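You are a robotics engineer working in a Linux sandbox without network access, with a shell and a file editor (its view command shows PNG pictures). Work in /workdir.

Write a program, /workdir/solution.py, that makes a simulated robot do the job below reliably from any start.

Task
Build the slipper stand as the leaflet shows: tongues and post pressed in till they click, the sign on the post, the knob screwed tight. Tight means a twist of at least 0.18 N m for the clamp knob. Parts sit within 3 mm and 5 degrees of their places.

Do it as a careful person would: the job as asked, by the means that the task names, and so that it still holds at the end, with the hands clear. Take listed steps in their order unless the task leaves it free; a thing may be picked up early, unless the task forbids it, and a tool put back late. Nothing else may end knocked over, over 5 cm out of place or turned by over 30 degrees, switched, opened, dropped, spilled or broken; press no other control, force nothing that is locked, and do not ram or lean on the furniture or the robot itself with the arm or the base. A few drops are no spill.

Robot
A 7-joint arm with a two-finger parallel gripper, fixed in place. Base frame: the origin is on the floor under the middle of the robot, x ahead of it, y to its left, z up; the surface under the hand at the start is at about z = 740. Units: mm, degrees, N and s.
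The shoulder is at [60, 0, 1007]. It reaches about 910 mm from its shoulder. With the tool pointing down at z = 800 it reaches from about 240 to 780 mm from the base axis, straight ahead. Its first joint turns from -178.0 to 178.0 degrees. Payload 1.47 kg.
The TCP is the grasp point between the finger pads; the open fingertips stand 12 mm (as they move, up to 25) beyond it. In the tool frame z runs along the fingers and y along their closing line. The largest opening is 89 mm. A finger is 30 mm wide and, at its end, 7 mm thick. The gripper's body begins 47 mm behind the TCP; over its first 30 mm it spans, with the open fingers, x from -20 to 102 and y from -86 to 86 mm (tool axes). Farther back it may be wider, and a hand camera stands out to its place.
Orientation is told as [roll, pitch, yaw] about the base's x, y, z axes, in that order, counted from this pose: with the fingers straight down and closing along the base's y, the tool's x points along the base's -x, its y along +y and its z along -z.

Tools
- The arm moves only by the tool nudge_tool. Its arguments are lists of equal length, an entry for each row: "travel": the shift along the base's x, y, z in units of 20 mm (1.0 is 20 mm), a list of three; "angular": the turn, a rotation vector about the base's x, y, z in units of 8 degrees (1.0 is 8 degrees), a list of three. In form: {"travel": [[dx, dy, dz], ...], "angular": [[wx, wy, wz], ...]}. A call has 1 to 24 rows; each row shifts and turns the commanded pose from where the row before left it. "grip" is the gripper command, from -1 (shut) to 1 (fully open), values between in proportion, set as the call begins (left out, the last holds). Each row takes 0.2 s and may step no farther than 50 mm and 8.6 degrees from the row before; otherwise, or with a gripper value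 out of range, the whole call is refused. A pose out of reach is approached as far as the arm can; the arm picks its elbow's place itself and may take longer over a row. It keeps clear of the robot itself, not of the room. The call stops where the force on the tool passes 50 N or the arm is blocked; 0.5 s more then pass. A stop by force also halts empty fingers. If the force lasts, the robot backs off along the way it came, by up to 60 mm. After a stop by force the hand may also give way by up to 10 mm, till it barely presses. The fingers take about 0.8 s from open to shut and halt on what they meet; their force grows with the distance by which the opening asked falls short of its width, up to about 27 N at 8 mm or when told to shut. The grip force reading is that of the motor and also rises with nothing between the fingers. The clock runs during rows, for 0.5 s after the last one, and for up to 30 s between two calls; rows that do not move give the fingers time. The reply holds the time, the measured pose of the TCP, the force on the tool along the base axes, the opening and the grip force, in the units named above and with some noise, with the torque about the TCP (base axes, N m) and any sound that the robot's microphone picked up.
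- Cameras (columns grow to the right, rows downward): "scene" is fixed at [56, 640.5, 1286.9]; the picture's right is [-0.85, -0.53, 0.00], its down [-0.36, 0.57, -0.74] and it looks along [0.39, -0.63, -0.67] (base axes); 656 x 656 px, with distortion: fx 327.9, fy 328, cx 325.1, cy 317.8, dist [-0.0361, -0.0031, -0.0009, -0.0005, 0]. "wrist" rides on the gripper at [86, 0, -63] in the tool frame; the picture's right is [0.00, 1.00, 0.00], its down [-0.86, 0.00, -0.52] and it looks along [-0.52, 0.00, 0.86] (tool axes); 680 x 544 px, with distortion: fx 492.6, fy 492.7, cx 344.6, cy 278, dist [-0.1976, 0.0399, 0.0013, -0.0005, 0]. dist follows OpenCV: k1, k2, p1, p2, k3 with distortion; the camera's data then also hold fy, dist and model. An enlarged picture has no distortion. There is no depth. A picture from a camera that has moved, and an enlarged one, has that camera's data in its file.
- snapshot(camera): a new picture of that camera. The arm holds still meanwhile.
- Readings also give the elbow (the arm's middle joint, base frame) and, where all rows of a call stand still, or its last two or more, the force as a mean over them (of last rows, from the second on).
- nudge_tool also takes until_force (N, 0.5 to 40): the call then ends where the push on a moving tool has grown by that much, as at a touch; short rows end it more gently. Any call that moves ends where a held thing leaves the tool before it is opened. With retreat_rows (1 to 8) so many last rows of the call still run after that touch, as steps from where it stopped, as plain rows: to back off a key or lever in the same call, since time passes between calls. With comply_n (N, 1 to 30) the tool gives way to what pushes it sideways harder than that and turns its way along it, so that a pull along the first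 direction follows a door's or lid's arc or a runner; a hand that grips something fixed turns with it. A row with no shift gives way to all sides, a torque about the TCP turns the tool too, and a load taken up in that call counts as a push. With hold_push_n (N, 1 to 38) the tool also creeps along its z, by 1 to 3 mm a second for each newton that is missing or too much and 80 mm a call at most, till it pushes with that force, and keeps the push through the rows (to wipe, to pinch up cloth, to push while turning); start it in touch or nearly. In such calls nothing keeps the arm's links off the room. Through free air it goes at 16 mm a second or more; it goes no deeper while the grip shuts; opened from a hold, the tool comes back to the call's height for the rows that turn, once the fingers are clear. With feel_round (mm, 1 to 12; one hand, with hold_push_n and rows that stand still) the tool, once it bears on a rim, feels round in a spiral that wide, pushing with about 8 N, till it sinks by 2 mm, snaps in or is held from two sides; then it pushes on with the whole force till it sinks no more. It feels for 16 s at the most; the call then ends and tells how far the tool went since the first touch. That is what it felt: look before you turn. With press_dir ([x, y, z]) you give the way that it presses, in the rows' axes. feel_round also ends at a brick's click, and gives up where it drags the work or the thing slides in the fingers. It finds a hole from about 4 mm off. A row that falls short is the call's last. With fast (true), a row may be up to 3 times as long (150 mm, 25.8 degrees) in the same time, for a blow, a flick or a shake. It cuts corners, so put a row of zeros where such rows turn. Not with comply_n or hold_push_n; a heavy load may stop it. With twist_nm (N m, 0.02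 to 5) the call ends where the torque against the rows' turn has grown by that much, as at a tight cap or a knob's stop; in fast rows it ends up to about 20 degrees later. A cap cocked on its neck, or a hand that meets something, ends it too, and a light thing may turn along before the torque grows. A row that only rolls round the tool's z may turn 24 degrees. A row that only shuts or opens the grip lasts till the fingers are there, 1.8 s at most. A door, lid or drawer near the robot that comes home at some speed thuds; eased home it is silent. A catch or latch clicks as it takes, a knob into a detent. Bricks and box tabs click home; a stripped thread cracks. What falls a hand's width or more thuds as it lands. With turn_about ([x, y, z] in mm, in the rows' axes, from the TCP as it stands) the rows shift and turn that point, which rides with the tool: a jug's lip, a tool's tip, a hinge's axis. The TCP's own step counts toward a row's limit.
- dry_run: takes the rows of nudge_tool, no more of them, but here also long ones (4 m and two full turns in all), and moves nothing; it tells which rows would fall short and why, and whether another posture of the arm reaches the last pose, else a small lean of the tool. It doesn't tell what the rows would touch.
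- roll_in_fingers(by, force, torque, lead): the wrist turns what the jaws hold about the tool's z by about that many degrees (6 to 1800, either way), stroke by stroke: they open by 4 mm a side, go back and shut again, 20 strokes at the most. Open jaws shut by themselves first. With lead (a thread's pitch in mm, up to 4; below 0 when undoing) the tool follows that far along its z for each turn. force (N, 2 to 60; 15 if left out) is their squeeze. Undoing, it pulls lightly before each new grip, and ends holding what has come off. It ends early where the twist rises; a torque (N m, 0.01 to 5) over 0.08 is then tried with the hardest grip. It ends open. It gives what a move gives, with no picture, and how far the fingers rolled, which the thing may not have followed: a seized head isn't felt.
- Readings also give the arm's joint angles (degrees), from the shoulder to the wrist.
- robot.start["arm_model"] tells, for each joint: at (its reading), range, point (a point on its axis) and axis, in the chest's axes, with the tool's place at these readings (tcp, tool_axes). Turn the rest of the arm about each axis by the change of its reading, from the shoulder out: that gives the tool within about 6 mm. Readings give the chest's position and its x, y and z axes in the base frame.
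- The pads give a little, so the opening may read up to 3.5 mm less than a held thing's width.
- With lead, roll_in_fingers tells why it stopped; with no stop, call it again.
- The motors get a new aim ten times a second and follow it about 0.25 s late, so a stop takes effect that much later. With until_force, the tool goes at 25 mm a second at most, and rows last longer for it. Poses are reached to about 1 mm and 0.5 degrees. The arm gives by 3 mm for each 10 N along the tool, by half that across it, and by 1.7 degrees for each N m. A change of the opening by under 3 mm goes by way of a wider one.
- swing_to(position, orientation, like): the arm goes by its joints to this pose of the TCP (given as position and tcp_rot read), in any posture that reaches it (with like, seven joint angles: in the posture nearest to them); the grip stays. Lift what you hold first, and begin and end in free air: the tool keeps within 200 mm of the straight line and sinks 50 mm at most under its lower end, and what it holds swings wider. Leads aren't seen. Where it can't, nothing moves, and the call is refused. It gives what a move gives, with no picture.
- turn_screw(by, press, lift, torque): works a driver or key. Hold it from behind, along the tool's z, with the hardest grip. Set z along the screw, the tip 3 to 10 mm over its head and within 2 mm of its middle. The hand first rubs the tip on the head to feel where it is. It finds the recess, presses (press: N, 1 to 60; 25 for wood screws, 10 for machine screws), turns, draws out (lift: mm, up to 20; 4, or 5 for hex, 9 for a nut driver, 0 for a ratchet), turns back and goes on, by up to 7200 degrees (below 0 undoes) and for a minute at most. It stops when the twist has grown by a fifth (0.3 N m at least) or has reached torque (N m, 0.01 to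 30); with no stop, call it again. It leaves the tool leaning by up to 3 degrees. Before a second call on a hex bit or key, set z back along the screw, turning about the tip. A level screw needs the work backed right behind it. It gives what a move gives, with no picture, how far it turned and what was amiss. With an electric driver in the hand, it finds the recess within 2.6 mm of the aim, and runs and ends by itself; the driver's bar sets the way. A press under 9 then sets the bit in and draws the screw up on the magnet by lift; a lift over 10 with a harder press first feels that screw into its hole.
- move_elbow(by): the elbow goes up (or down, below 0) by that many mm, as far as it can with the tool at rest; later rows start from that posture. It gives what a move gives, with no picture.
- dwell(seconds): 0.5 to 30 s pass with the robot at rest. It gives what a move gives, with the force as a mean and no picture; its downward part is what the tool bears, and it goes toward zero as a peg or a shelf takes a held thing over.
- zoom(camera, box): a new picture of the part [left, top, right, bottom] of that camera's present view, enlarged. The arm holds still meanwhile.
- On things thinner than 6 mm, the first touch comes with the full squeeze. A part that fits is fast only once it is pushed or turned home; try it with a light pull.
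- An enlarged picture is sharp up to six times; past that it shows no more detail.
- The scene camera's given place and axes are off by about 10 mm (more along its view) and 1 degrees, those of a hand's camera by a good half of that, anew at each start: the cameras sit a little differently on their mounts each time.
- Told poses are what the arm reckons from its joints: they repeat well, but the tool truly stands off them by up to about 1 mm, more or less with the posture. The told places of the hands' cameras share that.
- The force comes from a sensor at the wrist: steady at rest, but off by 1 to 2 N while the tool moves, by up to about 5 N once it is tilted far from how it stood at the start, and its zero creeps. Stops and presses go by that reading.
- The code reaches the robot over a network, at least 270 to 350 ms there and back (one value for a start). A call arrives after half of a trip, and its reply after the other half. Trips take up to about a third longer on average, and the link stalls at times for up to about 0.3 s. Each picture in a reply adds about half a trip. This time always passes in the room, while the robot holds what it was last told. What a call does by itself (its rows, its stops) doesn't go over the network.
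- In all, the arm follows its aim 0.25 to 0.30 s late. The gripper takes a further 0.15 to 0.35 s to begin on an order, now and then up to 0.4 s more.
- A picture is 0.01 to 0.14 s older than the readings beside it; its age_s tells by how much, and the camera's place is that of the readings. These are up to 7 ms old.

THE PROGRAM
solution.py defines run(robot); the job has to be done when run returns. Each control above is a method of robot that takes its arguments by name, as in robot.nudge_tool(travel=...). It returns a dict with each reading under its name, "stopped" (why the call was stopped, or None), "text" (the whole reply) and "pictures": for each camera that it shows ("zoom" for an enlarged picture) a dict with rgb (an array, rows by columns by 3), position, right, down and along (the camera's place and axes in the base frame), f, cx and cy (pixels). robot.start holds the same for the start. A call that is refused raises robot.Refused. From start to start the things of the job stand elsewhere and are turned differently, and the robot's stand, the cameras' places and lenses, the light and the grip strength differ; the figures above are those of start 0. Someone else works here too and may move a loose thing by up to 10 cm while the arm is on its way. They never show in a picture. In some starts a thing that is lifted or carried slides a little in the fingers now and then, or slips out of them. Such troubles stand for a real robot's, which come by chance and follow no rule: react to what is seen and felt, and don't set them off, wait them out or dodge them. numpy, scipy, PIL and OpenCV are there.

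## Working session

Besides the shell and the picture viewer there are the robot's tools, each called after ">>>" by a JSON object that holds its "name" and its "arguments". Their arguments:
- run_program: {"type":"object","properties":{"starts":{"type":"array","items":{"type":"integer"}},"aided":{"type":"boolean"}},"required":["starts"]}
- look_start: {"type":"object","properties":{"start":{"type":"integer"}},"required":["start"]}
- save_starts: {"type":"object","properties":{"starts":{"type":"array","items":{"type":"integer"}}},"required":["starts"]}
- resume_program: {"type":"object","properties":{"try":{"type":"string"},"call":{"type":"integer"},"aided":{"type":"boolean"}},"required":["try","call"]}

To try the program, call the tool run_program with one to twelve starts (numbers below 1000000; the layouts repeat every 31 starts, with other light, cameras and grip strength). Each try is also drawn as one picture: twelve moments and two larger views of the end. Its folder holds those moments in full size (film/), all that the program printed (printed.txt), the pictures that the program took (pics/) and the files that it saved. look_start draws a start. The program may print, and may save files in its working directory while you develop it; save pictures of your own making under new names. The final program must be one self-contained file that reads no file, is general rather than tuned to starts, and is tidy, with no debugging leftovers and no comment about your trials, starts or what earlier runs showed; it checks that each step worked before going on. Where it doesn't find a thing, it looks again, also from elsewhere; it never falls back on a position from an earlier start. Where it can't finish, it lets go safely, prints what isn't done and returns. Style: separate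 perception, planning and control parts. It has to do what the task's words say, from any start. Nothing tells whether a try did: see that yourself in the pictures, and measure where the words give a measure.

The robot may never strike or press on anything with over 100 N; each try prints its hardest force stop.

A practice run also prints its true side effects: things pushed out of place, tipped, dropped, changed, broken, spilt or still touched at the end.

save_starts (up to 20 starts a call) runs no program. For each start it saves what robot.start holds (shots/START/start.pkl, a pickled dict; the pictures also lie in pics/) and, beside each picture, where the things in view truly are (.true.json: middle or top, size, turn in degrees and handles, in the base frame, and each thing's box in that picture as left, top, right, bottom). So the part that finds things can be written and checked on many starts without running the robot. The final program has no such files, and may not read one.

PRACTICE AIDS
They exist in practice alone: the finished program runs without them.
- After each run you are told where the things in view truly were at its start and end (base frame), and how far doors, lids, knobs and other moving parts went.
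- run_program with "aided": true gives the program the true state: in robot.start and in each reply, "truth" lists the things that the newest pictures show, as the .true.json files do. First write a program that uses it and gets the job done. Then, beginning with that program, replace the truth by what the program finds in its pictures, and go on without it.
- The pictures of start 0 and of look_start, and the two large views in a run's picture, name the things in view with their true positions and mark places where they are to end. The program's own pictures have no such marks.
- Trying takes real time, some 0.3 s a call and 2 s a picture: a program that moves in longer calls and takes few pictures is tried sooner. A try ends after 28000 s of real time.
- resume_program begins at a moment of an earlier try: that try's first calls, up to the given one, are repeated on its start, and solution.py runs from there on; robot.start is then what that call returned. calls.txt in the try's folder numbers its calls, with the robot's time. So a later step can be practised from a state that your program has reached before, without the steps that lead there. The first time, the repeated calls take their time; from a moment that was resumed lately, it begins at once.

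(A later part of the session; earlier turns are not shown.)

```bash
cd /workdir; cat src/40_planning.py
```

```text
# ======================================================================================
# Planning
# ======================================================================================

TOOL_DOWN = make_pose(np.diag([-1.0, 1.0, -1.0]))
SLANTS, TILTS, RELEASE = (48.0, 60.0), (0, -15, 15, -30, 30, -45, 45, -58, 58), 16.0
APPROACH = {LONG: 51.0, SHORT: 51.0, POST: 51.0, SIGN: 62.0, KNOB: 38.0}
GRIP_STATION = {LONG: 122.0, SHORT: 94.0, POST: 120.0}


class Kinematics:
    """The arm's chain, solved for many poses at once. Joint angles are in radians."""

    LOW = np.radians([-130, -55, -75, 31, -155, -70, -162])
    HIGH = np.radians([130, 80, 75, 163, 155, 150, 162])
    EASY = np.radians([130, 80, 0, 163, 110, 150, 135])
    EASING = np.array([0, 0, 0.2, 0, 0.5, 0, 0.5])

    def __init__(self, start):
        model = start['arm_model']
        chest = make_pose(np.array(start['chest axes'], float).T, start['chest position'])
        self.zero = np.radians(model['at'])
        self.points = transform(chest, model['point'])
        self.axes = unit(np.array(model['axis']) @ chest[:3, :3].T)
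        self.tool = chest @ make_pose(Rotation.from_matrix(np.array(model['tool_axes']).T).as_matrix(), model['tcp'])
        self.cross = np.array([np.cross(np.eye(3), axis) for axis in self.axes])

    def forward(self, joints):
        """Tool poses, and a point and the axis of each joint."""
        angles = np.atleast_2d(joints) - self.zero
        sin, versin = np.sin(angles)[..., None, None], 1 - np.cos(angles)[..., None, None]
        turned, moved = np.tile(np.eye(3), (len(angles), 1, 1)), np.zeros((len(angles), 3))
        points, axes = np.empty((2, len(angles), 7, 3))
        for j, cross in enumerate(self.cross):
            points[:, j], axes[:, j] = turned @ self.points[j] + moved, turned @ self.axes[j]
            turned = turned @ (np.eye(3) + sin[:, j] * cross + versin[:, j] * (cross @ cross))
            moved = points[:, j] - turned @ self.points[j]
        poses = np.tile(np.eye(4), (len(angles), 1, 1))
        poses[:, :3, :3], poses[:, :3, 3] = turned @ self.tool[:3, :3], turned @ self.tool[:3, 3] + moved
        return poses, points, axes

    def converge(self, poses, joints, rounds=30, ease=True):
        """Joints near the given ones that reach the poses, and which of them do; ease draws them off their limits."""
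        joints = np.array(joints, float)
        for round_ in range(rounds):
            if ease and round_ < rounds - 8:
                joints -= self.EASING * (joints - np.clip(joints, -self.EASY, self.EASY))
            now, points, axes = self.forward(joints)
            spin = Rotation.from_matrix(poses[:, :3, :3] @ now[:, :3, :3].transpose(0, 2, 1)).as_rotvec()
            error = np.hstack([(poses[:, :3, 3] - now[:, :3, 3]) / 300, spin])
            columns = np.concatenate([np.cross(axes, now[:, None, :3, 3] - points) / 300, axes], axis=2)
            for _ in range(2):
                normal = columns.transpose(0, 2, 1) @ columns + 1e-3 * np.eye(6)
                step = (columns @ np.linalg.solve(normal, error[..., None]))[..., 0]
                columns[((joints <= self.LOW) & (step < 0)) | ((joints >= self.HIGH) & (step > 0))] = 0
            step *= np.minimum(1, 0.6 / (np.abs(step).max(1, keepdims=True) + 1e-9))
            joints = np.clip(joints + step, self.LOW, self.HIGH)
        return joints, np.linalg.norm(error, axis=1) < 2e-3

    def solutions(self, poses, near=None):
        """Several postures for each pose and their costs; the cost is infinite for a miss."""
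        azimuth = np.arctan2(poses[:, 1, 3], poses[:, 0, 3] - self.points[0, 0])
        seeds = np.radians([[0, 20, 0, 100, roll, pitch, spin] for spin in (-110, 0, 110)
                            for roll, pitch in ((-60, 60), (60, 60), (0, -20))]
                           + [[-25 * side, 20, 30 * side, 110, roll * side, 30, spin * side]
                              for side in (-1, 1) for roll, spin in ((-50, -130), (-50, 130))])
        seeds = seeds + azimuth[:, None, None] * np.eye(7)[0]
        joints, reached = self.converge(np.repeat(poses, seeds.shape[1], axis=0), seeds.reshape(-1, 7))
        cost = np.where(reached, self.strain(joints) + (0 if near is None else self.effort(joints, near)), np.inf)
        return joints.reshape(seeds.shape), cost.reshape(seeds.shape[:2])

    def solve(self, pose, near):
        """The best posture for a pose, or None."""
        (joints,), (cost,) = self.solutions(pose[None], near)
        return joints[cost.argmin()] if np.isfinite(cost.min()) else None

    def adapt(self, pose, joints, ease=True):
        """The posture for a pose that is akin to the given one, or None."""
        (adapted,), (reached,) = self.converge(pose[None], [joints], 40, ease)
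        return adapted if reached else None

    @staticmethod
    def strain(joints):
        """How awkward postures are: near a limit, stretched, folded or with the elbow out."""
        _, lift, elbow, bend, roll, pitch, spin = np.degrees(joints).T
        over = np.array([(np.abs(spin) - 120) / 25, (np.abs(roll) - 60) / 45, (60 - bend) / 20, (bend - 140) / 15,
                         (25 - pitch) / 45, (pitch - 120) / 20, (-25 - lift) / 20, np.abs(elbow) / 30])
        return (np.maximum(over, 0) ** 2).sum(0)

    @staticmethod
    def effort(joints, others):
        return 0.15 * (np.abs(joints - others) * (2.5, 1.5, 1, 1, 1, 1, 1)).sum(-1)


def box_skin(corners, spacing):
    """Points along the edges of a box."""
    low, high = corners.min(0), corners.max(0)
    ticks = [np.linspace(a, b, int(np.ceil((b - a) / spacing)) + 1) for a, b in zip(low, high)]
    grid = np.array(list(itertools.product(*ticks)))
    return grid[(np.isclose(grid, low) | np.isclose(grid, high)).sum(1) >= 2]


PALM_SKIN = np.vstack([box_skin(corners, 11) for corners in palm_boxes()])


@functools.cache
def finger_skin(opening):
    return np.vstack([box_skin(corners, 6) for corners in finger_boxes(opening)])


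def hand_skin(*openings):
    """Points on the hand, with the fingers at each of these openings."""
    return np.vstack([PALM_SKIN] + [finger_skin(round(min(opening, FULL_OPENING))) for opening in openings])


def way_out(tool):
    """The most upward direction in which the fingers slide off what is between them."""
    return unit(UP - tool[:3, 1] * tool[2, 1])


class Obstacles:
    """The height map grown by margins, for checking the hand and the arm against it."""

    BALL = np.vstack([[0, 0, -1], *[[r * np.cos(a), r * np.sin(a), -np.sqrt(1 - r * r)]
                                    for r in (0.7, 1.0) for a in np.arange(8) * np.pi / 4]])

    def __init__(self, world, heights, sideways, above, slack=0.0):
        self.world, self.robot_radius = world, 150 - 3 * slack
        self.near = cv2.dilate(heights, disc(sideways / world.CELL)) + above
        self.far = cv2.dilate(heights, disc((16 - slack) / world.CELL)) + 10 - slack

    def hand_depths(self, poses, skin):
        """How deep each point of the hand is in something, at each pose."""
        points = skin @ poses[:, :3, :3].transpose(0, 2, 1) + poses[:, None, :3, 3]
        in_robot = self.robot_radius - np.hypot(points[..., 0] - 60, points[..., 1])
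        return np.maximum(self.near[self.world.index(points)] - points[..., 2], in_robot)

    def arm_depths(self, poses, points):
        flange = poses[:, :3, 3] - poses[:, :3, 2] * 170
        wrist = poses[:, :3, 3] - poses[:, :3, 2] * 250
        forearm = [points[:, 4] + (points[:, 3] - points[:, 4]) * k for k in (0, 0.2, 0.4, 0.6, 0.8)]
        balls = [(flange, 48), ((flange + wrist) / 2, 48), (wrist, 55)] + [(centre, 75) for centre in forearm]
        skin = np.concatenate([centre[:, None] + radius * self.BALL for centre, radius in balls], axis=1)
        return self.far[self.world.index(skin)] - skin[..., 2]

    def hand_clear(self, poses, skin):
        return (self.hand_depths(poses, skin) < 0).all(1)

    def arm_clear(self, poses, points):
        return (self.arm_depths(poses, points) < 0).all(1)


class Grip:
    """Where the tool sits on a part, and how wide the part is there.

    onset turns the part into the pose that it has once the fingers are shut: it may come to lie square to
    the pads, and it may count as one of the turns that look alike.
    """

    def __init__(self, pose, width, cost, onset):
        self.pose, self.width, self.cost, self.onset = pose, width, cost, onset
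        self.opening, self.joints = width + 20, None

    def on(self, part_pose):
        return part_pose @ self.onset @ self.pose


def make_grip(shape, alike, down, across, tilt, station, depth, cost=0.0, lean=0.0):
    """A grip from above, in the part's axes, or None if the hand doesn't fit there.

    The fingers close along across and are tilted about it; their lowest edge is at station along the
    part and at depth under its top. With a lean, the hand rolls about the part's length.
    """
    along = np.cross(across, down)
    z = down * np.cos(np.radians(tilt)) + along * np.sin(np.radians(tilt))
    axes = np.column_stack([np.cross(across, z), across, z])
    lowest = across * (shape.middle @ across) + along * station + down * ((shape.corners @ down).min() + depth)
    tips = lowest + 15 * axes[:, 0] * np.sign(tilt)
    skin = (shape.skin - tips) @ axes
    between = skin[(np.abs(skin[:, 0]) < 15.5) & (skin[:, 2] < 0), 1]
    if len(between) < 4 or np.ptp(between) < 9:
        return None
    pose = make_pose(axes, tips - fingertip(np.ptp(between)) * z)
    if (np.abs(transform(pose, PALM_SKIN) - shape.middle) < shape.size / 2 + 3).all(1).any():
        return None
    return Grip(pose, np.ptp(between), cost, alike @ twist(np.r_[0, 0, 0, along * np.radians(lean)], shape.middle))


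def mounting_grips(shape):
    """The grips in which a part can be mounted.

    Tongues and post are held aslant, so that the hand is aslant too once they stand upright and the
    camera looks at their tenon. Sign and knob are held straight from above.
    """
    if shape not in PLUGS:
        return [make_grip(shape, alike, -Z, Y, 0, 0, 22 if shape is SIGN else 18) for alike in shape.alike]
    depth = min(shape.size[1] - 1.0, 16.0)
    return [make_grip(shape, alike, Y, -X, slant, -GRIP_STATION[shape], depth, (slant - SLANTS[0]) / 10)
            for slant in SLANTS for alike in shape.alike]


def carrying_grips(shape, pose):
    """Grips for moving a part from where it lies or leans to a better place."""
    sides = [X] if shape is KNOB else [axis for axis in (X, Y, Z) if shape.size @ axis < 60]
    best = Z * GRIP_STATION[shape] if shape in PLUGS else shape.middle
    grips = []
    for alike, side, down in itertools.product(shape.alike, sides, (X, Y, Z, -X, -Y, -Z)):
        uprightness = -(pose @ alike)[2, :3] @ down
        if side @ down or uprightness < 0.5:
            continue
        height = abs(shape.size @ down)
        depths = [(min(height - 1, 22), 0.0), (min(height / 2 + 1, 11), 1.5)]
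        for across in (side, -side):
            along = np.cross(across, down)
            length = abs(shape.size @ along)
            stride = min(25.0, length / 5)
            offsets = [k * stride for k in range(-5, 6) if abs((best - shape.middle) @ along + k * stride) < length / 2 - 3]
            leans = (0, -8, 8, -16, 16) if shape is POST else (0, -16, 16) if shape in PLUGS else (0,)
            for tilt, offset, (depth, shallow), lean in itertools.product(TILTS, offsets, depths, leans):
                cost = abs(offset) / stride / 2 + (tilt / 40) ** 2 + shallow + abs(lean) / 6 + 4 * (1 - uprightness)
                if not (lean and (shallow or abs(tilt) > 30)):
                    grips.append(make_grip(shape, alike, down, across, tilt, best @ along + offset, depth - 0.3 * abs(lean), cost, lean))
    return [grip for grip in grips if grip]


def release_height(shape, rest, in_hand, width):
    """How far over the table a part must be let go, so that the opening hand stays clear; infinite if too far."""
    tool = resting(shape, rest, 0.0) @ inverse(in_hand)
    height = max(0.0, 0.3 - transform(tool, hand_skin(width, width + RELEASE))[:, 2].min())
    toppling = any(rest is other for other in TOPPLING)
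    return height if tool[2, 2] < -0.45 and height < (12 if toppling else 4) else np.inf


# A part is taken with a grip; to be regripped it is laid at spot, with the arm at joints.
Move = collections.namedtuple('Move', 'part grip spot joints cost')


class Planner:
    """Chooses postures, grips, spots and paths that keep clear of all that is known."""

    def __init__(self, kinematics, world):
        self.kinematics, self.world = kinematics, world
        self.shunned = []

    def obstacles(self, but=(), sideways=2.0, above=0.2):
        return Obstacles(self.world, self.world.heights(but), sideways, above)

    def postures(self, poses, obstacles, skin, near=None, lift=0.0):
        """Joints and cost for each tool pose; infinite where it, or the pose lift above it, is barred."""
        poses = np.array(poses)
        joints, cost = np.zeros((len(poses), 7)), np.full(len(poses), np.inf)
        clear = np.flatnonzero(obstacles.hand_clear(poses, skin))
        if len(clear):
            options, costs = self.kinematics.solutions(poses[clear], near)
            row, column = np.nonzero(np.isfinite(costs))
            if len(row):
                fine = obstacles.arm_clear(poses[clear[row]], self.kinematics.forward(options[row, column])[1])
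                if lift:
                    fine &= self.kinematics.converge(shift(z=lift) @ poses[clear[row]], options[row, column], 12)[1]
                costs[row[~fine], column[~fine]] = np.inf
            joints[clear], cost[clear] = options[np.arange(len(clear)), costs.argmin(1)], costs.min(1)
        return joints, cost

    def best_seat(self, shape, in_hand, opening, near=None):
        """The free seat that suits the arm best for a part held like this: seat, joints and cost."""
        seats = self.world.free_seats(shape)
        poses = [self.world.base @ seat @ inverse(in_hand) for seat in seats]
        joints, costs = self.postures(poses, self.obstacles(), hand_skin(opening, opening + RELEASE), near, APPROACH[shape])
        return seats[costs.argmin()], joints[costs.argmin()], costs.min()

    def final_grips(self, shape):
        """The mounting grips with which a seat can be reached."""
        grips = mounting_grips(shape)
        if shape in PLUGS:
            for grip in grips:
                grip.cost += self.best_seat(shape, inverse(grip.pose), grip.width)[2]
        return [grip for grip in grips if np.isfinite(grip.cost)]

    def _clear_grips(self, part, grips, obstacles):
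        """The grips for which the hand has room, cheapest first, each opened as wide as there is room for."""
        for grip in sorted(grips, key=lambda grip: grip.cost):
            tool = grip.on(part.pose)
            way = np.array([shift(*(back * way_out(tool))) @ tool for back in (0, 20, 45)])
            for play, penalty in ((26, 0.0), (16, 0.4), (9, 1.2)) if tool[2, 2] < -0.4 else ():
                if obstacles.hand_clear(way, hand_skin(grip.width, grip.width + play)).all():
                    grip.opening = grip.width + play
                    failures = sum(np.less(gap(tool, failed), (12, 12)).all() for failed in self.shunned)
                    yield grip.cost + penalty + 3 * failures, grip
                    break

    def rank_grips(self, part, grips, near, ignoring=()):
        """The best dozen of the grips that can be taken on a part, each with its cost."""
        obstacles, ranked = self.obstacles(but=[part, *ignoring]), []
        clear = self._clear_grips(part, grips, obstacles)
        while len(ranked) < 12 and (batch := list(itertools.islice(clear, 60))):
            joints, costs = self.postures([grip.on(part.pose) for _, grip in batch], obstacles, PALM_SKIN, near, lift=45)
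            for (cost, grip), posture, strain in zip(batch, joints, costs):
                if np.isfinite(strain):
                    grip.joints = posture
                    ranked.append((cost + strain, grip))
        return sorted(ranked, key=lambda entry: entry[0])[:12]

    def spots(self, part, rest, origin, berth):
        """Poses on bare table, with costs: roomy ones near origin and the base are the cheapest."""
        room = self.world.room(but=[part])
        lying = resting(part.shape, rest, self.world.level)
        places = np.array([turn('z', azimuth) @ shift(radius) for radius in range(370, 700, 30) for azimuth in range(-56, 57, 4)])
        detour = sum(np.linalg.norm(places[:, :2, 3] - end[:2], axis=1) for end in (origin, self.world.base[:3, 3])) / 250
        spots = []
        for heading in range(0, 360, 20):
            poses = places @ turn('z', heading) @ lying
            outline = part.shape.skin @ poses[:, :3, :3].transpose(0, 2, 1) + poses[:, None, :3, 3]
            margin = room[self.world.index(outline)].min(1)
            cost = detour + np.maximum(0, berth - margin) / 25 + 2 * (np.abs(places[:, 0, 3] - 520) / 200) ** 2
            best = [i for i in np.argsort(cost) if margin[i] > 18][:22:2]
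            spots += [(poses[i], cost[i]) for i in best]
        return np.array([pose for pose, _ in spots]).reshape(-1, 4, 4), np.array([cost for _, cost in spots])

    def taking(self, part, near):
        """The next move towards mounting a part, or None."""
        finals = self.final_grips(part.shape)
        moves = [Move(part, grip, None, None, cost) for cost, grip in self.rank_grips(part, finals, near)[:1]]
        if not moves or moves[0].cost > min(grip.cost for grip in finals) + 4:
            moves.append(self.relay(part, near, finals, self.obstacles(but=[part], sideways=8.0)))
        return min(filter(None, moves), key=lambda move: move.cost, default=None)

    def clearing(self, part, near):
        """A move that takes a loose neighbour out of the way of a part, or None."""
        grips = carrying_grips(part.shape, part.pose)
        for other in self.world.parts:
            if other is not part and other.pose is not None and self.rank_grips(part, grips, near, ignoring=[other]):
                move = self.relay(other, near, self.final_grips(other.shape), self.obstacles([other], 8.0), berth=110)
                if move:
                    return move
        return None

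    def relay(self, part, near, finals, obstacles_then, berth=55):
        """A move to a spot at which one of the final grips can be taken, else to one in the next best rest, or None."""
        shape, grips = part.shape, carrying_grips(part.shape, part.pose)
        for rank, rest in enumerate(shape.rests if finals else ()):
            heights = {grip: release_height(shape, rest, inverse(grip.pose), grip.width) for grip in grips}
            picks = self.rank_grips(part, [grip for grip in grips if np.isfinite(heights[grip])], near)
            if not picks:
                continue
            poses, costs = self.spots(part, rest, transform(part.pose, shape.middle), 130 if rank else berth)
            if rank == 0 and len(poses):
                skin = hand_skin(finals[0].width, finals[0].width + 26)
                costs += np.min([grip.cost + self.postures(poses @ grip.onset @ grip.pose, obstacles_then, skin, lift=60)[1]
                                 for grip in finals[::1 + len(finals) // 6]], axis=0)
            move = self._carry(part, [(cost + heights[grip] / 4, grip, heights[grip]) for cost, grip in picks], poses, costs + 10 * rank)
            if move:
                return move
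        return None

    def _carry(self, part, picks, spots, costs):
        """The cheapest pair of a grip and a spot, as a move, or None."""
        order = [i for i in np.argsort(costs)[:60] if np.isfinite(costs[i])]
        obstacles, best = self.obstacles(but=[part], sideways=8.0), None
        for cost, grip, height in picks if order else ():
            if best is None or cost + costs[order[0]] < best.cost:
                skin = hand_skin(grip.width, grip.width + RELEASE)
                joints, placing = self.postures(shift(z=height) @ spots[order] @ grip.pose, obstacles, skin, grip.joints, lift=45)
                total = cost + costs[order] + placing
                if total.min() < (best.cost if best else np.inf):
                    best = Move(part, grip, spots[order[total.argmin()]], joints[total.argmin()], total.min())
        return best

    def drop_off(self, part, in_hand, opening, near):
        """A spot where the part can be laid down as it is held now, with the joints for it, or None."""
        obstacles, skin = self.obstacles(but=[part], sideways=8.0), hand_skin(opening, opening + RELEASE)
        for rest, alike in itertools.product(part.shape.rests, part.shape.alike):
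            height = release_height(part.shape, rest, in_hand @ inverse(alike), opening)
            if np.isfinite(height):
                poses, costs = self.spots(part, rest, self.kinematics.forward(near)[0][0, :3, 3], 80)
                joints, placing = self.postures(shift(z=height) @ poses @ alike @ inverse(in_hand), obstacles, skin, near, lift=45)
                if np.isfinite(placing).any():
                    best = (costs + placing).argmin()
                    return poses[best] @ alike, joints[best]
        return None

    def outlook(self, target, distance, near, skin, yaws=range(0, 360, 30), slants=(0, 12, 24)):
        """A tool pose from which the camera looks down at target, or None.

        A slant tips the tool towards upright; the first one is the most wanted.
        """
        options = list(itertools.product(yaws, slants))
        poses = [shift(*target) @ turn('z', yaw) @ turn('y', 31 - slant) @ TOOL_DOWN @ make_pose(CAMERA_IN_TOOL[:3, :3])
                 @ shift(y=15, z=-distance) @ inverse(CAMERA_IN_TOOL) for yaw, slant in options]
        _, cost = self.postures(poses, self.obstacles(sideways=24, above=24), skin, near)
        cost += np.abs([slant - slants[0] for _, slant in options]) / 20
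        return poses[cost.argmin()] if np.isfinite(cost.min()) else None

    def _exits(self, pose, joints, ease):
        """Ways up and away from a pose, each as a list of postures that begins with its own."""
        inward = -unit(np.r_[pose[:2, 3], 0])
        offsets = [(up, back) for up in (30, 70, 120, 180, 250, 320) for back in (0, 60, 140, -80)]
        poses = np.array([shift(*(up * UP + back * inward)) @ pose for up, back in offsets])
        solved, reached = self.kinematics.converge(poses, np.tile(joints, (len(poses), 1)), ease=ease)
        above = {up: posture for (up, back), posture, ok in zip(offsets, solved, reached) if ok and back == 0}
        exits = [[joints]]
        for (up, back), posture, ok in zip(offsets, solved, reached):
            if ok:
                exits.append([joints] + [above[h] for h in sorted(above) if h < up][:2 if back > 0 else None] + [posture])
        return exits

    def _sweep(self, postures):
        steps = [np.linspace(a, b, int(np.abs(b - a).max() / 0.02) + 2)[1:] for a, b in zip(postures, postures[1:])]
        return self.kinematics.forward(np.vstack([postures[0], *steps]))

    def _depths(self, postures, obstacles, skin):
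        poses, points, _ = self._sweep(postures)
        return np.hstack([obstacles.hand_depths(poses, skin), obstacles.arm_depths(poses, points)])

    def _crossings(self, starts, ends):
        """Routes between two sets of exits: first the direct ones, then those with the arm raised in between."""
        routes = sorted(itertools.product(starts, ends),
                        key=lambda r: sum(self.kinematics.effort(a, b) for a, b in itertools.pairwise(r[0] + r[1][::-1])))
        for start, end in routes:
            yield start, [start[-1], end[-1]], end
        random = np.random.default_rng(0)
        for _ in range(200 if routes else 0):
            start, end = routes[random.integers(len(routes))]
            vias = start[-1] + (end[-1] - start[-1]) * np.sort(random.uniform(-0.4, 1.4, (2, 7)).clip(0, 1), axis=0)
            vias[:, 1:4] = np.radians([random.uniform(-30, 15), 0, random.uniform(70, 120)])
            yield start, [start[-1], *vias, end[-1]], end

    def path(self, pose, joints, goal, skin, like=None):
        """A way from the present pose to goal that is clear of everything, or None.

        It has three stretches: tool poses that lead up, postures that lead across, and tool poses that lead down.
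        """
        heights = self.world.heights()
        tight = Obstacles(self.world, heights, 0.0, -2.0, slack=12.0)
        goal_joints = None if like is None else self.kinematics.adapt(goal, like)
        if goal_joints is None:
            (goal_joints,), (cost,) = self.postures([goal], tight, skin, joints)
            if not np.isfinite(cost):
                return None

        def leads_out(way):
            depths = self._depths(way, tight, skin)
            return (depths < np.maximum(depths[0], 0) + 1).all()

        exits = [list(filter(leads_out, ways)) for ways in (self._exits(pose, joints, False), self._exits(goal, goal_joints, True))]
        for margin, slack in ((22.0, 0.0), (8.0, 6.0)):
            wide = Obstacles(self.world, heights, margin, margin, slack)
            starts, ends = ([way for way in ways if self._depths(way[-1:], wide, skin).max() < 0] for ways in exits)
            for start, across, end in self._crossings(starts, ends):
                if self._depths(across, wide, skin).max() < 0:
                    return self._sweep(start)[0][1:], across, [*self._sweep(end[::-1])[0][1:-1], goal]
        return None
```

```bash
cd /workdir; cat src/50_control.py
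```

```text
# ======================================================================================
# Control
# ======================================================================================

class Setback(Exception):
    """A step went wrong in a way that another try may mend."""


class Arm:
    """The robot's controls in terms of poses, with its latest readings."""

    STILL = np.zeros((2, 6))

    def __init__(self, robot):
        self.robot, self.reading = robot, robot.start

    @property
    def pose(self):
        turned = Rotation.from_euler('xyz', self.reading['tcp_rot'], degrees=True).as_matrix()
        return make_pose(turned @ TOOL_DOWN[:3, :3], self.reading['position'])

    @property
    def joints(self):
        return np.radians(self.reading['joint angles'])

    @property
    def opening(self):
        return float(np.clip(self.reading['gripper_width'], 0, FULL_OPENING))

    @property
    def force(self):
        return np.array(self.reading.get('mean force', self.reading['force']), float)

    def heard(self, *sounds):
        noises = [line for line in self.reading['text'].splitlines() if line.startswith('heard')]
        return any(sound in line for line in noises for sound in sounds)

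    def picture(self):
        return self.robot.snapshot(camera='wrist')['pictures']['wrist']

    @staticmethod
    def _arguments(rows):
        return {'travel': (rows[:, :3] / 20).tolist(), 'angular': (rows[:, 3:] / 8).tolist()}

    def send(self, rows, **options):
        """Runs rows of shifts and turns; tells whether they all ran."""
        for first in range(0, len(rows), 24):
            self.reading = self.robot.nudge_tool(**self._arguments(rows[first:first + 24]), **options)
            if self.reading['stopped'] or 'out of reach' in self.reading['text']:
                return False
        return True

    @staticmethod
    def rows_along(poses, pace=1.0):
        """Rows that follow the poses, starting and ending gently."""
        poses = np.array(poses)
        turns = Rotation.from_matrix(poses[:, :3, :3])
        lengths = np.maximum(np.linalg.norm(np.diff(poses[:, :3, 3], axis=0), axis=1) / 42,
                             np.degrees((turns[1:] * turns[:-1].inv()).magnitude()) / 7.8)
        marks = np.r_[0, np.cumsum(lengths + 1e-6)] / pace
        speeds = np.ones(int(marks[-1]) + 2)
        speeds[[0, -1]] = 0.5
        times = np.r_[0, np.cumsum(speeds)] / speeds.sum() * marks[-1] * (1 - 1e-9)
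        places = np.column_stack([np.interp(times, marks, poses[:, k, 3]) for k in range(3)])
        turns = Slerp(marks, turns)(times)
        return np.hstack([np.diff(places, axis=0), (turns[1:] * turns[:-1].inv()).as_rotvec(degrees=True)])

    def follow(self, poses, pace=1.0, **options):
        return self.send(np.vstack([self.rows_along(poses, pace), self.STILL]), **options)

    def straight(self, goal, pace=1.0, **options):
        return self.follow([self.pose, goal], pace, **options)

    def push(self, depth, force, aside=(0, 0), step=2.0):
        """Goes slowly down, and aside as it starts, until the force has grown; tells whether it met something."""
        count = max(1, int(np.ceil(depth / step)))
        rows = np.tile([0, 0, -depth / count, 0, 0, 0], (count, 1))
        rows[0, :2] = aside
        return not self.send(rows, until_force=force)

    def feel_round(self, radius, force):
        """Feels for a hole under the held part, and pushes the part down into it."""
        self.send(np.zeros((4, 6)), hold_push_n=force, feel_round=radius, press_dir=[0, 0, -1])

    def step(self, shift_by, count=2):
        return self.send(np.vstack([np.tile(np.r_[shift_by, 0, 0, 0] / count, (count, 1)), self.STILL]))

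    def open_to(self, opening):
        self.send(self.STILL[:1], grip=float(np.clip(2 * opening / FULL_OPENING - 1, -1, 1)))

    def shut(self):
        self.open_to(0)

    def roll(self, angle, torque, pitch):
        """Screws what is between the jaws; tells whether the twist rose to that torque."""
        self.reading = self.robot.roll_in_fingers(by=angle, force=15, torque=torque, lead=pitch)
        return 'torque asked' in (self.reading['stopped'] or '')

    def swing(self, goal, joints):
        """Goes to goal in the posture nearest to joints; tells whether it got there, or None if refused."""
        angles = Rotation.from_matrix((goal @ TOOL_DOWN)[:3, :3]).as_euler('xyz', degrees=True)
        try:
            self.reading = self.robot.swing_to(position=goal[:3, 3].tolist(), orientation=angles.tolist(),
                                               like=np.degrees(joints).tolist())
        except self.robot.Refused:
            return None
        return not self.reading['stopped']
```

```bash
cd /workdir; cat src/60_job.py
```

```text
# ======================================================================================
# The job
# ======================================================================================

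class Builder:
    """Looks, plans and moves, one part after the other."""

    def __init__(self, robot):
        self.robot = robot
        self.arm, self.camera = Arm(robot), Camera()
        self.world = World(level=740.0)
        self.planner = Planner(Kinematics(robot.start), self.world)
        self.held, self.in_hand = None, None

    # ---- moving and looking

    def load(self):
        """The held part as things in the base frame."""
        return [(self.held.shape, self.arm.pose @ self.in_hand)] if self.held else []

    def skin(self):
        carried = [transform(self.in_hand, self.held.shape.skin)] if self.held else []
        return np.vstack([hand_skin(self.arm.opening), *carried])

    def posture(self):
        """The arm's joints, as the planner's model has them for the present pose."""
        joints = self.planner.kinematics.adapt(self.arm.pose, self.arm.joints)
        return self.arm.joints if joints is None else joints

    def check_hold(self):
        if self.held and self.arm.opening < 0.6 * self.held.shape.size.min():
            name, self.held = self.held.shape.name, None
            raise Setback(f'the {name} slipped out of the fingers')

    def check_move(self, arrived):
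        self.check_hold()
        if not arrived:
            raise Setback(f"the arm fell short: {self.arm.reading['stopped'] or 'out of reach'}")

    def cross(self, start, end):
        """Goes from one posture to another by the joints, in short legs so that the elbow stays up."""
        arm, kinematics = self.arm, self.planner.kinematics
        legs = int(np.degrees(np.abs(end - start).max()) / 60) + 1
        for before, after in itertools.pairwise(np.linspace(start, end, legs + 1)):
            poses = kinematics.forward(np.linspace(before, after, 12))[0]
            arrived = arm.swing(poses[-1], after)
            self.check_move(arm.follow([arm.pose, *poses[1:]]) if arrived is None else arrived)

    def travel(self, goal, like=None):
        """Takes the tool to goal along a clear path; like is a posture to keep to there."""
        arm = self.arm
        path = self.planner.path(arm.pose, self.posture(), goal, self.skin(), like)
        if path is None:
            raise Setback('there is no clear path')
        rise, across, descent = path
        if len(rise):
            self.check_move(arm.follow([arm.pose, *rise]))
        self.cross(*across)
        if len(descent) > 1:
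            self.check_move(arm.follow([arm.pose, *descent]))

    def look(self):
        picture = self.arm.picture()
        self.check_hold()
        return View(self.camera, picture, self.arm.pose, self.arm.opening)

    def look_at(self, target, distance, **choices):
        pose = self.planner.outlook(target, distance, self.posture(), self.skin(), **choices)
        if pose is None:
            return None
        self.travel(pose)
        return self.look()

    # ---- finding things

    def survey_poses(self):
        """High outlooks that cover the table within reach, beginning on the hand's side."""
        side = 1 if self.arm.pose[1, 3] > 0 else -1
        round_trip = [(450, 34), (630, 30), (630, 0), (630, -30), (450, -34), (450, 0)]
        return [turn('z', side * azimuth) @ shift(radius, 0, self.world.level + 385) @ turn('z', 180) @ turn('y', 36) @ TOOL_DOWN
                for radius, azimuth in round_trip]

    def first_survey(self):
        """Pictures of the table before anything is known of it: the hand stays up high."""
        shots = []
        for goal in self.survey_poses():
            self.cross(self.arm.joints, self.planner.kinematics.solve(goal, self.arm.joints))
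            shots.append((self.arm.picture(), self.arm.pose, self.arm.opening))
        self.camera.learn_colours([shot[0] for shot in shots])
        return [View(self.camera, *shot) for shot in shots]

    def get_bearings(self):
        """Finds the base, calibrates the camera on it, and then finds the parts."""
        world = self.world
        views = self.first_survey()
        world.map_table(views)
        pose = find_base(views, world.level)
        if pose is None:
            raise Setback('the base is not to be seen')
        world.base = fit_pose(BASE, pose, views, ON_TABLE, reach=12.0).pose
        self.find_parts(views)
        close = []
        for yaw, slants in ((100, (0, 12, 24)), (260, (0, 12, 24)), (180, (26,)), (180, (-14,))):
            view = self.look_at(world.base[:3, 3], 270, yaws=[bearing(pose[:3, 3]) + yaw + k for k in (-20, 0, 20)], slants=slants)
            close += [view] if view else []
        pose, good_views = calibrate(self.camera, world.base, views + close)
        if good_views < 4:
            self.camera.mount = np.eye(4)
            raise Setback('the views of the base do not agree')
        world.base, world.level = pose, pose[2, 3] - BASE.size[2]
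        self.find_parts(views + close)

    def find_parts(self, views):
        """Finds the loose parts afresh and maps the rest of the table."""
        world = self.world
        loose = [part for part in world.parts if part.seat is None and part is not self.held]
        for part in loose:
            part.pose = None
        for shape in (LONG, SHORT, POST, SIGN, KNOB):
            wanted = [part for part in loose if part.shape is shape]
            for part, pose in zip(wanted, detect(views, shape, world.things(), world.level) if wanted else ()):
                part.pose = pose
        world.cells[:] = world.UNSEEN
        world.map_table(views)

    def find_base_again(self, views):
        world = self.world
        others = world.things(but=[BASE] + [part for part in world.parts if part.seat is None])
        fit = fit_pose(BASE, world.base, views, ON_TABLE, others, reach=4.0)
        if fit.agreement < 0.6:
            pose = find_base(views, world.level)
            if pose is None:
                raise Setback('the base is not to be seen')
            world.base = fit_pose(BASE, pose, views, ON_TABLE, reach=12.0).pose

    def survey(self):
        """Looks the whole table over again."""
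        views = []
        for goal in self.survey_poses():
            self.travel(goal)
            views.append(self.look().mask_load(self.load()))
        self.find_base_again(views)
        self.find_parts(views)
        return views

    def search(self, shape):
        """Looks for a missing part from closer by, one stretch of the table after the other."""
        views = self.survey()
        for radius, azimuth in itertools.product((520, 740), (0, -22, 22, -44, 44)):
            if any(part.pose is not None for part in self.world.loose(shape)):
                return
            view = self.look_at(transform(turn('z', azimuth), (radius, 0, self.world.level)), 340)
            if view:
                views.append(view)
                self.find_parts(views)

    def sight(self, part, view):
        """The pose of a lying part if this view shows it about where it was, else None."""
        others = self.world.things(but=[part])
        fit = fit_pose(part.shape, part.pose, [view], ON_TABLE, others, reach=7.0)
        return fit.pose if borne_out(fit, part.shape, view, others) else None

    def feel_out(self, view):
        """Measures how the held part sits in the fingers; tells whether the view showed that."""
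        shape, tool = self.held.shape, view.tool
        fits = []
        for reach in (4.0, 12.0):
            fits.append(fit_pose(shape, tool @ self.in_hand, [view], IN_HAND, reach=reach, axes=tool[:3, :3],
                                 about=transform(tool, (0, 0, 15))))
            if fits[-1].agreement > 0.75:
                break
        fit = max(fits, key=lambda f: f.agreement)
        if fit.agreement < 0.45:
            return False
        self.in_hand = inverse(tool) @ fit.pose
        if shape is KNOB:
            slope, angle = Rotation.align_vectors([-Z], [self.in_hand[:3, 2]])[0], 4.0
            if np.degrees(slope.magnitude()) < angle:
                self.in_hand[:3, :3] = slope.as_matrix() @ self.in_hand[:3, :3]
        return True

    # ---- picking up and putting down

    def pick(self, part, grip):
        arm = self.arm
        if arm.opening > grip.opening + 3:
            arm.open_to(grip.opening)
        self.travel(shift(z=45) @ grip.on(part.pose), grip.joints)
        if arm.opening < grip.opening - 3:
            arm.open_to(grip.opening)
        view = self.look()
        pose = self.sight(part, view)
        if pose is None:
            raise Setback(f'the {part.shape.name} is no longer where it was')
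        part.pose = pose
        self.world.map_table([view])
        goal = grip.on(pose)
        if not (arm.straight(shift(z=30) @ goal, 0.6) and arm.straight(goal, 0.12, until_force=5)):
            arm.step(40 * UP)
            raise Setback(f'the fingers met something on their way to the {part.shape.name}')
        arm.shut()
        if abs(arm.opening - grip.width) > 4:
            arm.open_to(grip.opening)
            arm.step(45 * UP)
            raise Setback(f'the fingers missed the {part.shape.name}')
        self.held, self.in_hand, part.pose = part, inverse(grip.pose), None
        arm.straight(shift(z=30) @ arm.pose, 0.4)
        self.check_hold()

    def put_down(self, spot, joints):
        """Lowers the held part onto the table at spot and lets it go."""
        arm, part = self.arm, self.held
        self.travel(shift(z=35) @ spot @ inverse(self.in_hand), joints)
        view = self.look()
        doubt = 2.5 if self.feel_out(view) else 30.0
        self.world.map_table([view], self.load())
        arm.push(self.clearance() + doubt, 3.0, step=4.0)
        self.check_hold()
        if self.clearance() > 4 + doubt:
            raise Setback(f'something is in the way under the {part.shape.name}')
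        pose = arm.pose @ self.in_hand
        arm.open_to(arm.opening + 16)
        self.held = None
        part.pose = laid_flat(part.shape, pose, self.world.level)
        arm.straight(shift(z=45) @ arm.pose, 0.6)

    def clearance(self):
        return transform(self.arm.pose, self.skin())[:, 2].min() - self.world.level

    def set_aside(self):
        """Frees the hand by laying the held part on bare table."""
        place = self.planner.drop_off(self.held, self.in_hand, self.arm.opening, self.posture())
        if place is None:
            raise Setback(f'there is no room to put the {self.held.shape.name} down')
        self.put_down(*place)

    def make(self, move):
        self.pick(move.part, move.grip)
        if move.spot is not None:
            self.put_down(move.spot, move.joints)

    def take(self, shape):
        """Gets a part of this shape into a grip fit for mounting, by way of a free spot if need be."""
        planner, world = self.planner, self.world
        if all(part.pose is None for part in world.loose(shape)):
            self.search(shape)
        for _ in range(4):
            parts = [part for part in world.loose(shape) if part.pose is not None]
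            if not parts:
                raise Setback(f'no {shape.name} is to be seen')
            moves = [planner.taking(part, self.posture()) for part in parts]
            move = min(filter(None, moves), key=lambda move: move.cost, default=None)
            if move is None:
                raise Setback(f'there is no way to take the {shape.name}')
            self.make(move)
            if self.held:
                return
        raise Setback(f'the {shape.name} does not come to lie well')

    def lay_out(self):
        """Moves early those parts that the growing stand would put out of reach."""
        for part in self.world.parts:
            world, double = self.world.just_before(part)
            later = Planner(self.planner.kinematics, world)
            if part.pose is not None and later.taking(double, self.posture()) is None:
                finals, obstacles = later.final_grips(part.shape), later.obstacles([double], 8.0)
                move = self.planner.relay(part, self.posture(), finals, obstacles, berth=110)
                if move:
                    self.make(move)

    # ---- mounting

    def check_base(self, view, reach):
        """Refines the base's pose from a view past the held part."""
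        others = self.world.things(but=[BASE]) + self.load()
        fit = fit_pose(BASE, self.world.base, [view], (3, 3, 0.3, 0.05, 0.05, 1.5), others, reach)
        if fit.agreement < 0.5:
            raise Setback('the base is no longer where it was')
        self.world.base = fit.pose

    def tool_for(self, seat, offset=(0, 0, 0)):
        """The tool's pose when the held part is at seat, shifted by offset in the seat's axes."""
        return self.world.base @ seat @ shift(*offset) @ inverse(self.in_hand)

    def approach(self):
        """Brings the held part high over the best free seat, and tells which that is."""
        shape = self.held.shape
        seat, joints, cost = self.planner.best_seat(shape, self.in_hand, self.arm.opening, self.posture())
        if not np.isfinite(cost):
            raise Setback(f'the place of the {shape.name} is out of reach')
        self.travel(self.tool_for(seat, (0, 0, APPROACH[shape])), joints)
        self.take_aim(6.0)
        return seat

    def let_go(self, seat):
        part = self.held
        self.arm.open_to(self.arm.opening + 18)
        self.held, part.seat = None, seat
        self.arm.straight(self.arm.pose @ shift(z=-55), 0.6)

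    def height_over(self, seat):
        return self.arm.pose[2, 3] - self.tool_for(seat)[2, 3]

    def line_up(self, seat, height):
        """Brings the held part over its seat, as nearly as the arm can place it."""
        arm = self.arm
        for _ in range(3):
            if not arm.straight(self.tool_for(seat, (0, 0, height)), 0.5, until_force=8):
                arm.step(10 * UP)
            self.check_hold()
            distance, angle = gap(arm.pose @ self.in_hand, self.world.base @ seat @ shift(z=height))
            if distance < 2.5 and angle < 1.0:
                return

    def take_aim(self, reach):
        """One look that measures both the held part and what it is to go on."""
        view = self.look()
        if not self.feel_out(view):
            raise Setback(f'the {self.held.shape.name} is not where it should be in the fingers')
        self.check_base(view, reach)
        return view

    def hover(self, seat, height):
        """Holds the part over its seat, and corrects that till a picture bears it out."""
        for _ in range(4):
            self.line_up(seat, height)
            self.take_aim(2.5)
            distance, angle = gap(self.arm.pose @ self.in_hand, self.world.base @ seat @ shift(z=height))
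            if distance < 3.0 and angle < 1.5:
                return
        raise Setback(f'the {self.held.shape.name} does not come over its place')

    def press(self, seat, force, steer=True):
        """Pushes the held part down to its seat, or till that force is met."""
        error = (self.world.base @ seat - self.arm.pose @ self.in_hand)[:3, 3]
        self.arm.push(max(-error[2], 0) + 0.3 * force, force, error[:2] * steer)
        self.check_hold()

    def draw_out(self, seat, height):
        """Lifts the held part off its seat with a light pull; tells whether it came."""
        arm = self.arm
        came = arm.straight(shift(z=height - self.height_over(seat)) @ arm.pose, 0.1, until_force=8)
        return came or self.height_over(seat) > 4

    def plug(self):
        """Presses the held tongue or post into its socket till it clicks."""
        arm, shape = self.arm, self.held.shape
        seat, height = self.approach(), TENON + 6
        for _ in range(5):
            self.hover(seat, height)
            self.press(seat @ shift(y=0.5), 6.0)
            if not arm.heard('snap', 'click') and self.height_over(seat) > TENON - 3.5:
                arm.feel_round(3, 10)
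            if not arm.heard('snap', 'click') and self.height_over(seat) < TENON - 3.5:
                self.press(seat, 13.0, steer=False)
            if arm.heard('snap', 'click') or not self.draw_out(seat, height):
                return self.let_go(seat)
        raise Setback(f'the {shape.name} does not click in')

    def check_seat(self, part, view, reach):
        """Refines how a mounted part sits on the base."""
        world = self.world
        pose = world.pose_of(part)
        fit = fit_pose(part.shape, pose, [view], (0.7, 0.7, 0.5, 1, 1, 1.5), world.things(but=[part]) + self.load(), reach,
                       about=pose[:3, 3])
        if fit.agreement < 0.5:
            raise Setback(f'the {part.shape.name} is not where it should be')
        part.seat = inverse(world.base) @ fit.pose

    def hang_sign(self):
        """Lowers the held sign over the stud till it sits on the post's shoulder."""
        arm, (post,) = self.arm, self.world.mounted(POST)
        on_post = inverse(post.seat) @ self.approach()
        beside = min((arm.pose @ shift(-25, side) for side in (45, -45)), key=lambda pose: np.hypot(*pose[:2, 3]))
        if arm.straight(beside, 0.5):
            self.check_seat(post, self.take_aim(3.0), 5.0)
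        seat = post.seat @ on_post
        for _ in range(4):
            self.hover(seat, 56)
            self.press(seat, 5.0)
            if self.height_over(seat) > 25:
                arm.feel_round(4, 8)
            if 2.5 < self.height_over(seat) < 30:
                self.press(seat, 10.0, steer=False)
            if self.height_over(seat) < 2.5:
                return self.let_go(seat)
            self.draw_out(seat, 56)
        raise Setback('the sign does not go down on the post')

    def start_knob(self):
        """Sets the held knob on the stud and turns it into the first of the thread."""
        arm, seat = self.arm, self.approach()
        for _ in range(5):
            self.hover(seat, 24)
            self.press(seat, 4.0)
            if self.height_over(seat) > THREAD_LENGTH + 2.5:
                arm.feel_round(3, 6)
            if self.height_over(seat) < THREAD_LENGTH + 2.5:
                break
            self.draw_out(seat, 24)
        else:
            raise Setback('the knob does not go on the stud')
        axis = (arm.pose @ self.in_hand)[:3, 3]
        angles = np.radians(np.linspace(0, np.clip(150 - np.degrees(arm.joints[6]), 5, 90), 10))
        arm.follow([twist(np.r_[0, 0, 0, -angle * UP], axis) @ arm.pose for angle in angles], hold_push_n=3, twist_nm=0.1)
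        knob, pose = self.held, arm.pose @ self.in_hand
        arm.open_to(arm.opening + 16)
        self.held, knob.seat = None, inverse(self.world.base) @ laid_flat(KNOB, pose, pose[2, 3])

    def tighten(self):
        """Screws the knob down till the twist has risen twice running to what counts as tight."""
        arm, (knob,), (post,) = self.arm, self.world.mounted(KNOB), self.world.mounted(POST)
        grips = [grip.on(self.world.pose_of(knob)) for grip in mounting_grips(KNOB)]
        goal = min(grips, key=lambda pose: gap(pose, arm.pose)[1])
        if gap(goal, arm.pose)[0] > 12:
            arm.open_to(50)
            self.travel(shift(z=45) @ goal)
            self.check_seat(knob, self.look(), 5.0)
        if not arm.straight(goal, 0.12, until_force=6):
            raise Setback('the fingers met something on their way to the knob')
        home = post.seat @ KNOB_ON_POST
        for _ in range(7):
            tight = arm.roll(720, TIGHT, THREAD_PITCH)
            rolled = abs(arm.reading['fingers rolled'])
            knob.seat[2, 3] = max(home[2, 3], knob.seat[2, 3] - rolled / 360 * THREAD_PITCH)
            if tight and rolled < 20:
                return arm.straight(shift(z=55) @ arm.pose, 0.6)
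        raise Setback('the knob does not come tight')

    def mount(self, shape):
        if self.held is None:
            self.take(shape)
        {SIGN: self.hang_sign, KNOB: self.start_knob}.get(shape, self.plug)()

    # ---- the whole job

    def recover(self, regrip):
        """Backs off and finds everything afresh; with regrip, a held part is put down too."""
        self.arm.straight(shift(z=60) @ self.arm.pose, 0.3, until_force=15)
        self.check_hold()
        if self.world.base is not None and self.camera.calibrated:
            self.survey()
            if self.held and regrip:
                self.set_aside()

    def persist(self, action, *arguments):
        """Tries an action till it has worked, recovering in between; tells whether it has."""
        for attempt in range(7):
            try:
                if attempt:
                    self.recover(regrip=True)
                action(*arguments)
                return True
            except Setback as setback:
                print(f'setback: {setback}')
        return False

    def withdraw(self):
        """Puts down what is still held and takes the hand well clear."""
        if self.held:
            self.set_aside()
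        self.travel(self.survey_poses()[-1])

    def build(self):
        steps = [('finding the kit', self.get_bearings), ('laying out the parts', self.lay_out)]
        steps += [(f'mounting the {shape.name}', self.mount, shape) for shape in ORDER]
        steps += [('tightening the knob', self.tighten)]
        while steps and self.persist(*steps[0][1:]):
            steps.pop(0)
        if self.camera.calibrated:
            self.persist(self.withdraw)
        print('not done: ' + ', '.join(step[0] for step in steps) if steps else 'the stand is built')


def laid_flat(shape, pose, level):
    """The resting pose that a part let go at this pose settles into."""
    down = pose[:3, :3] @ nearest_axis(-pose[2, :3])
    middle = transform(pose, shape.middle)
    pose = twist(np.r_[0, 0, 0, Rotation.align_vectors([-UP], [down])[0].as_rotvec()], middle) @ pose
    return shift(z=level - transform(pose, shape.corners)[:, 2].min()) @ pose


def run(robot):
    Builder(robot).build()
```

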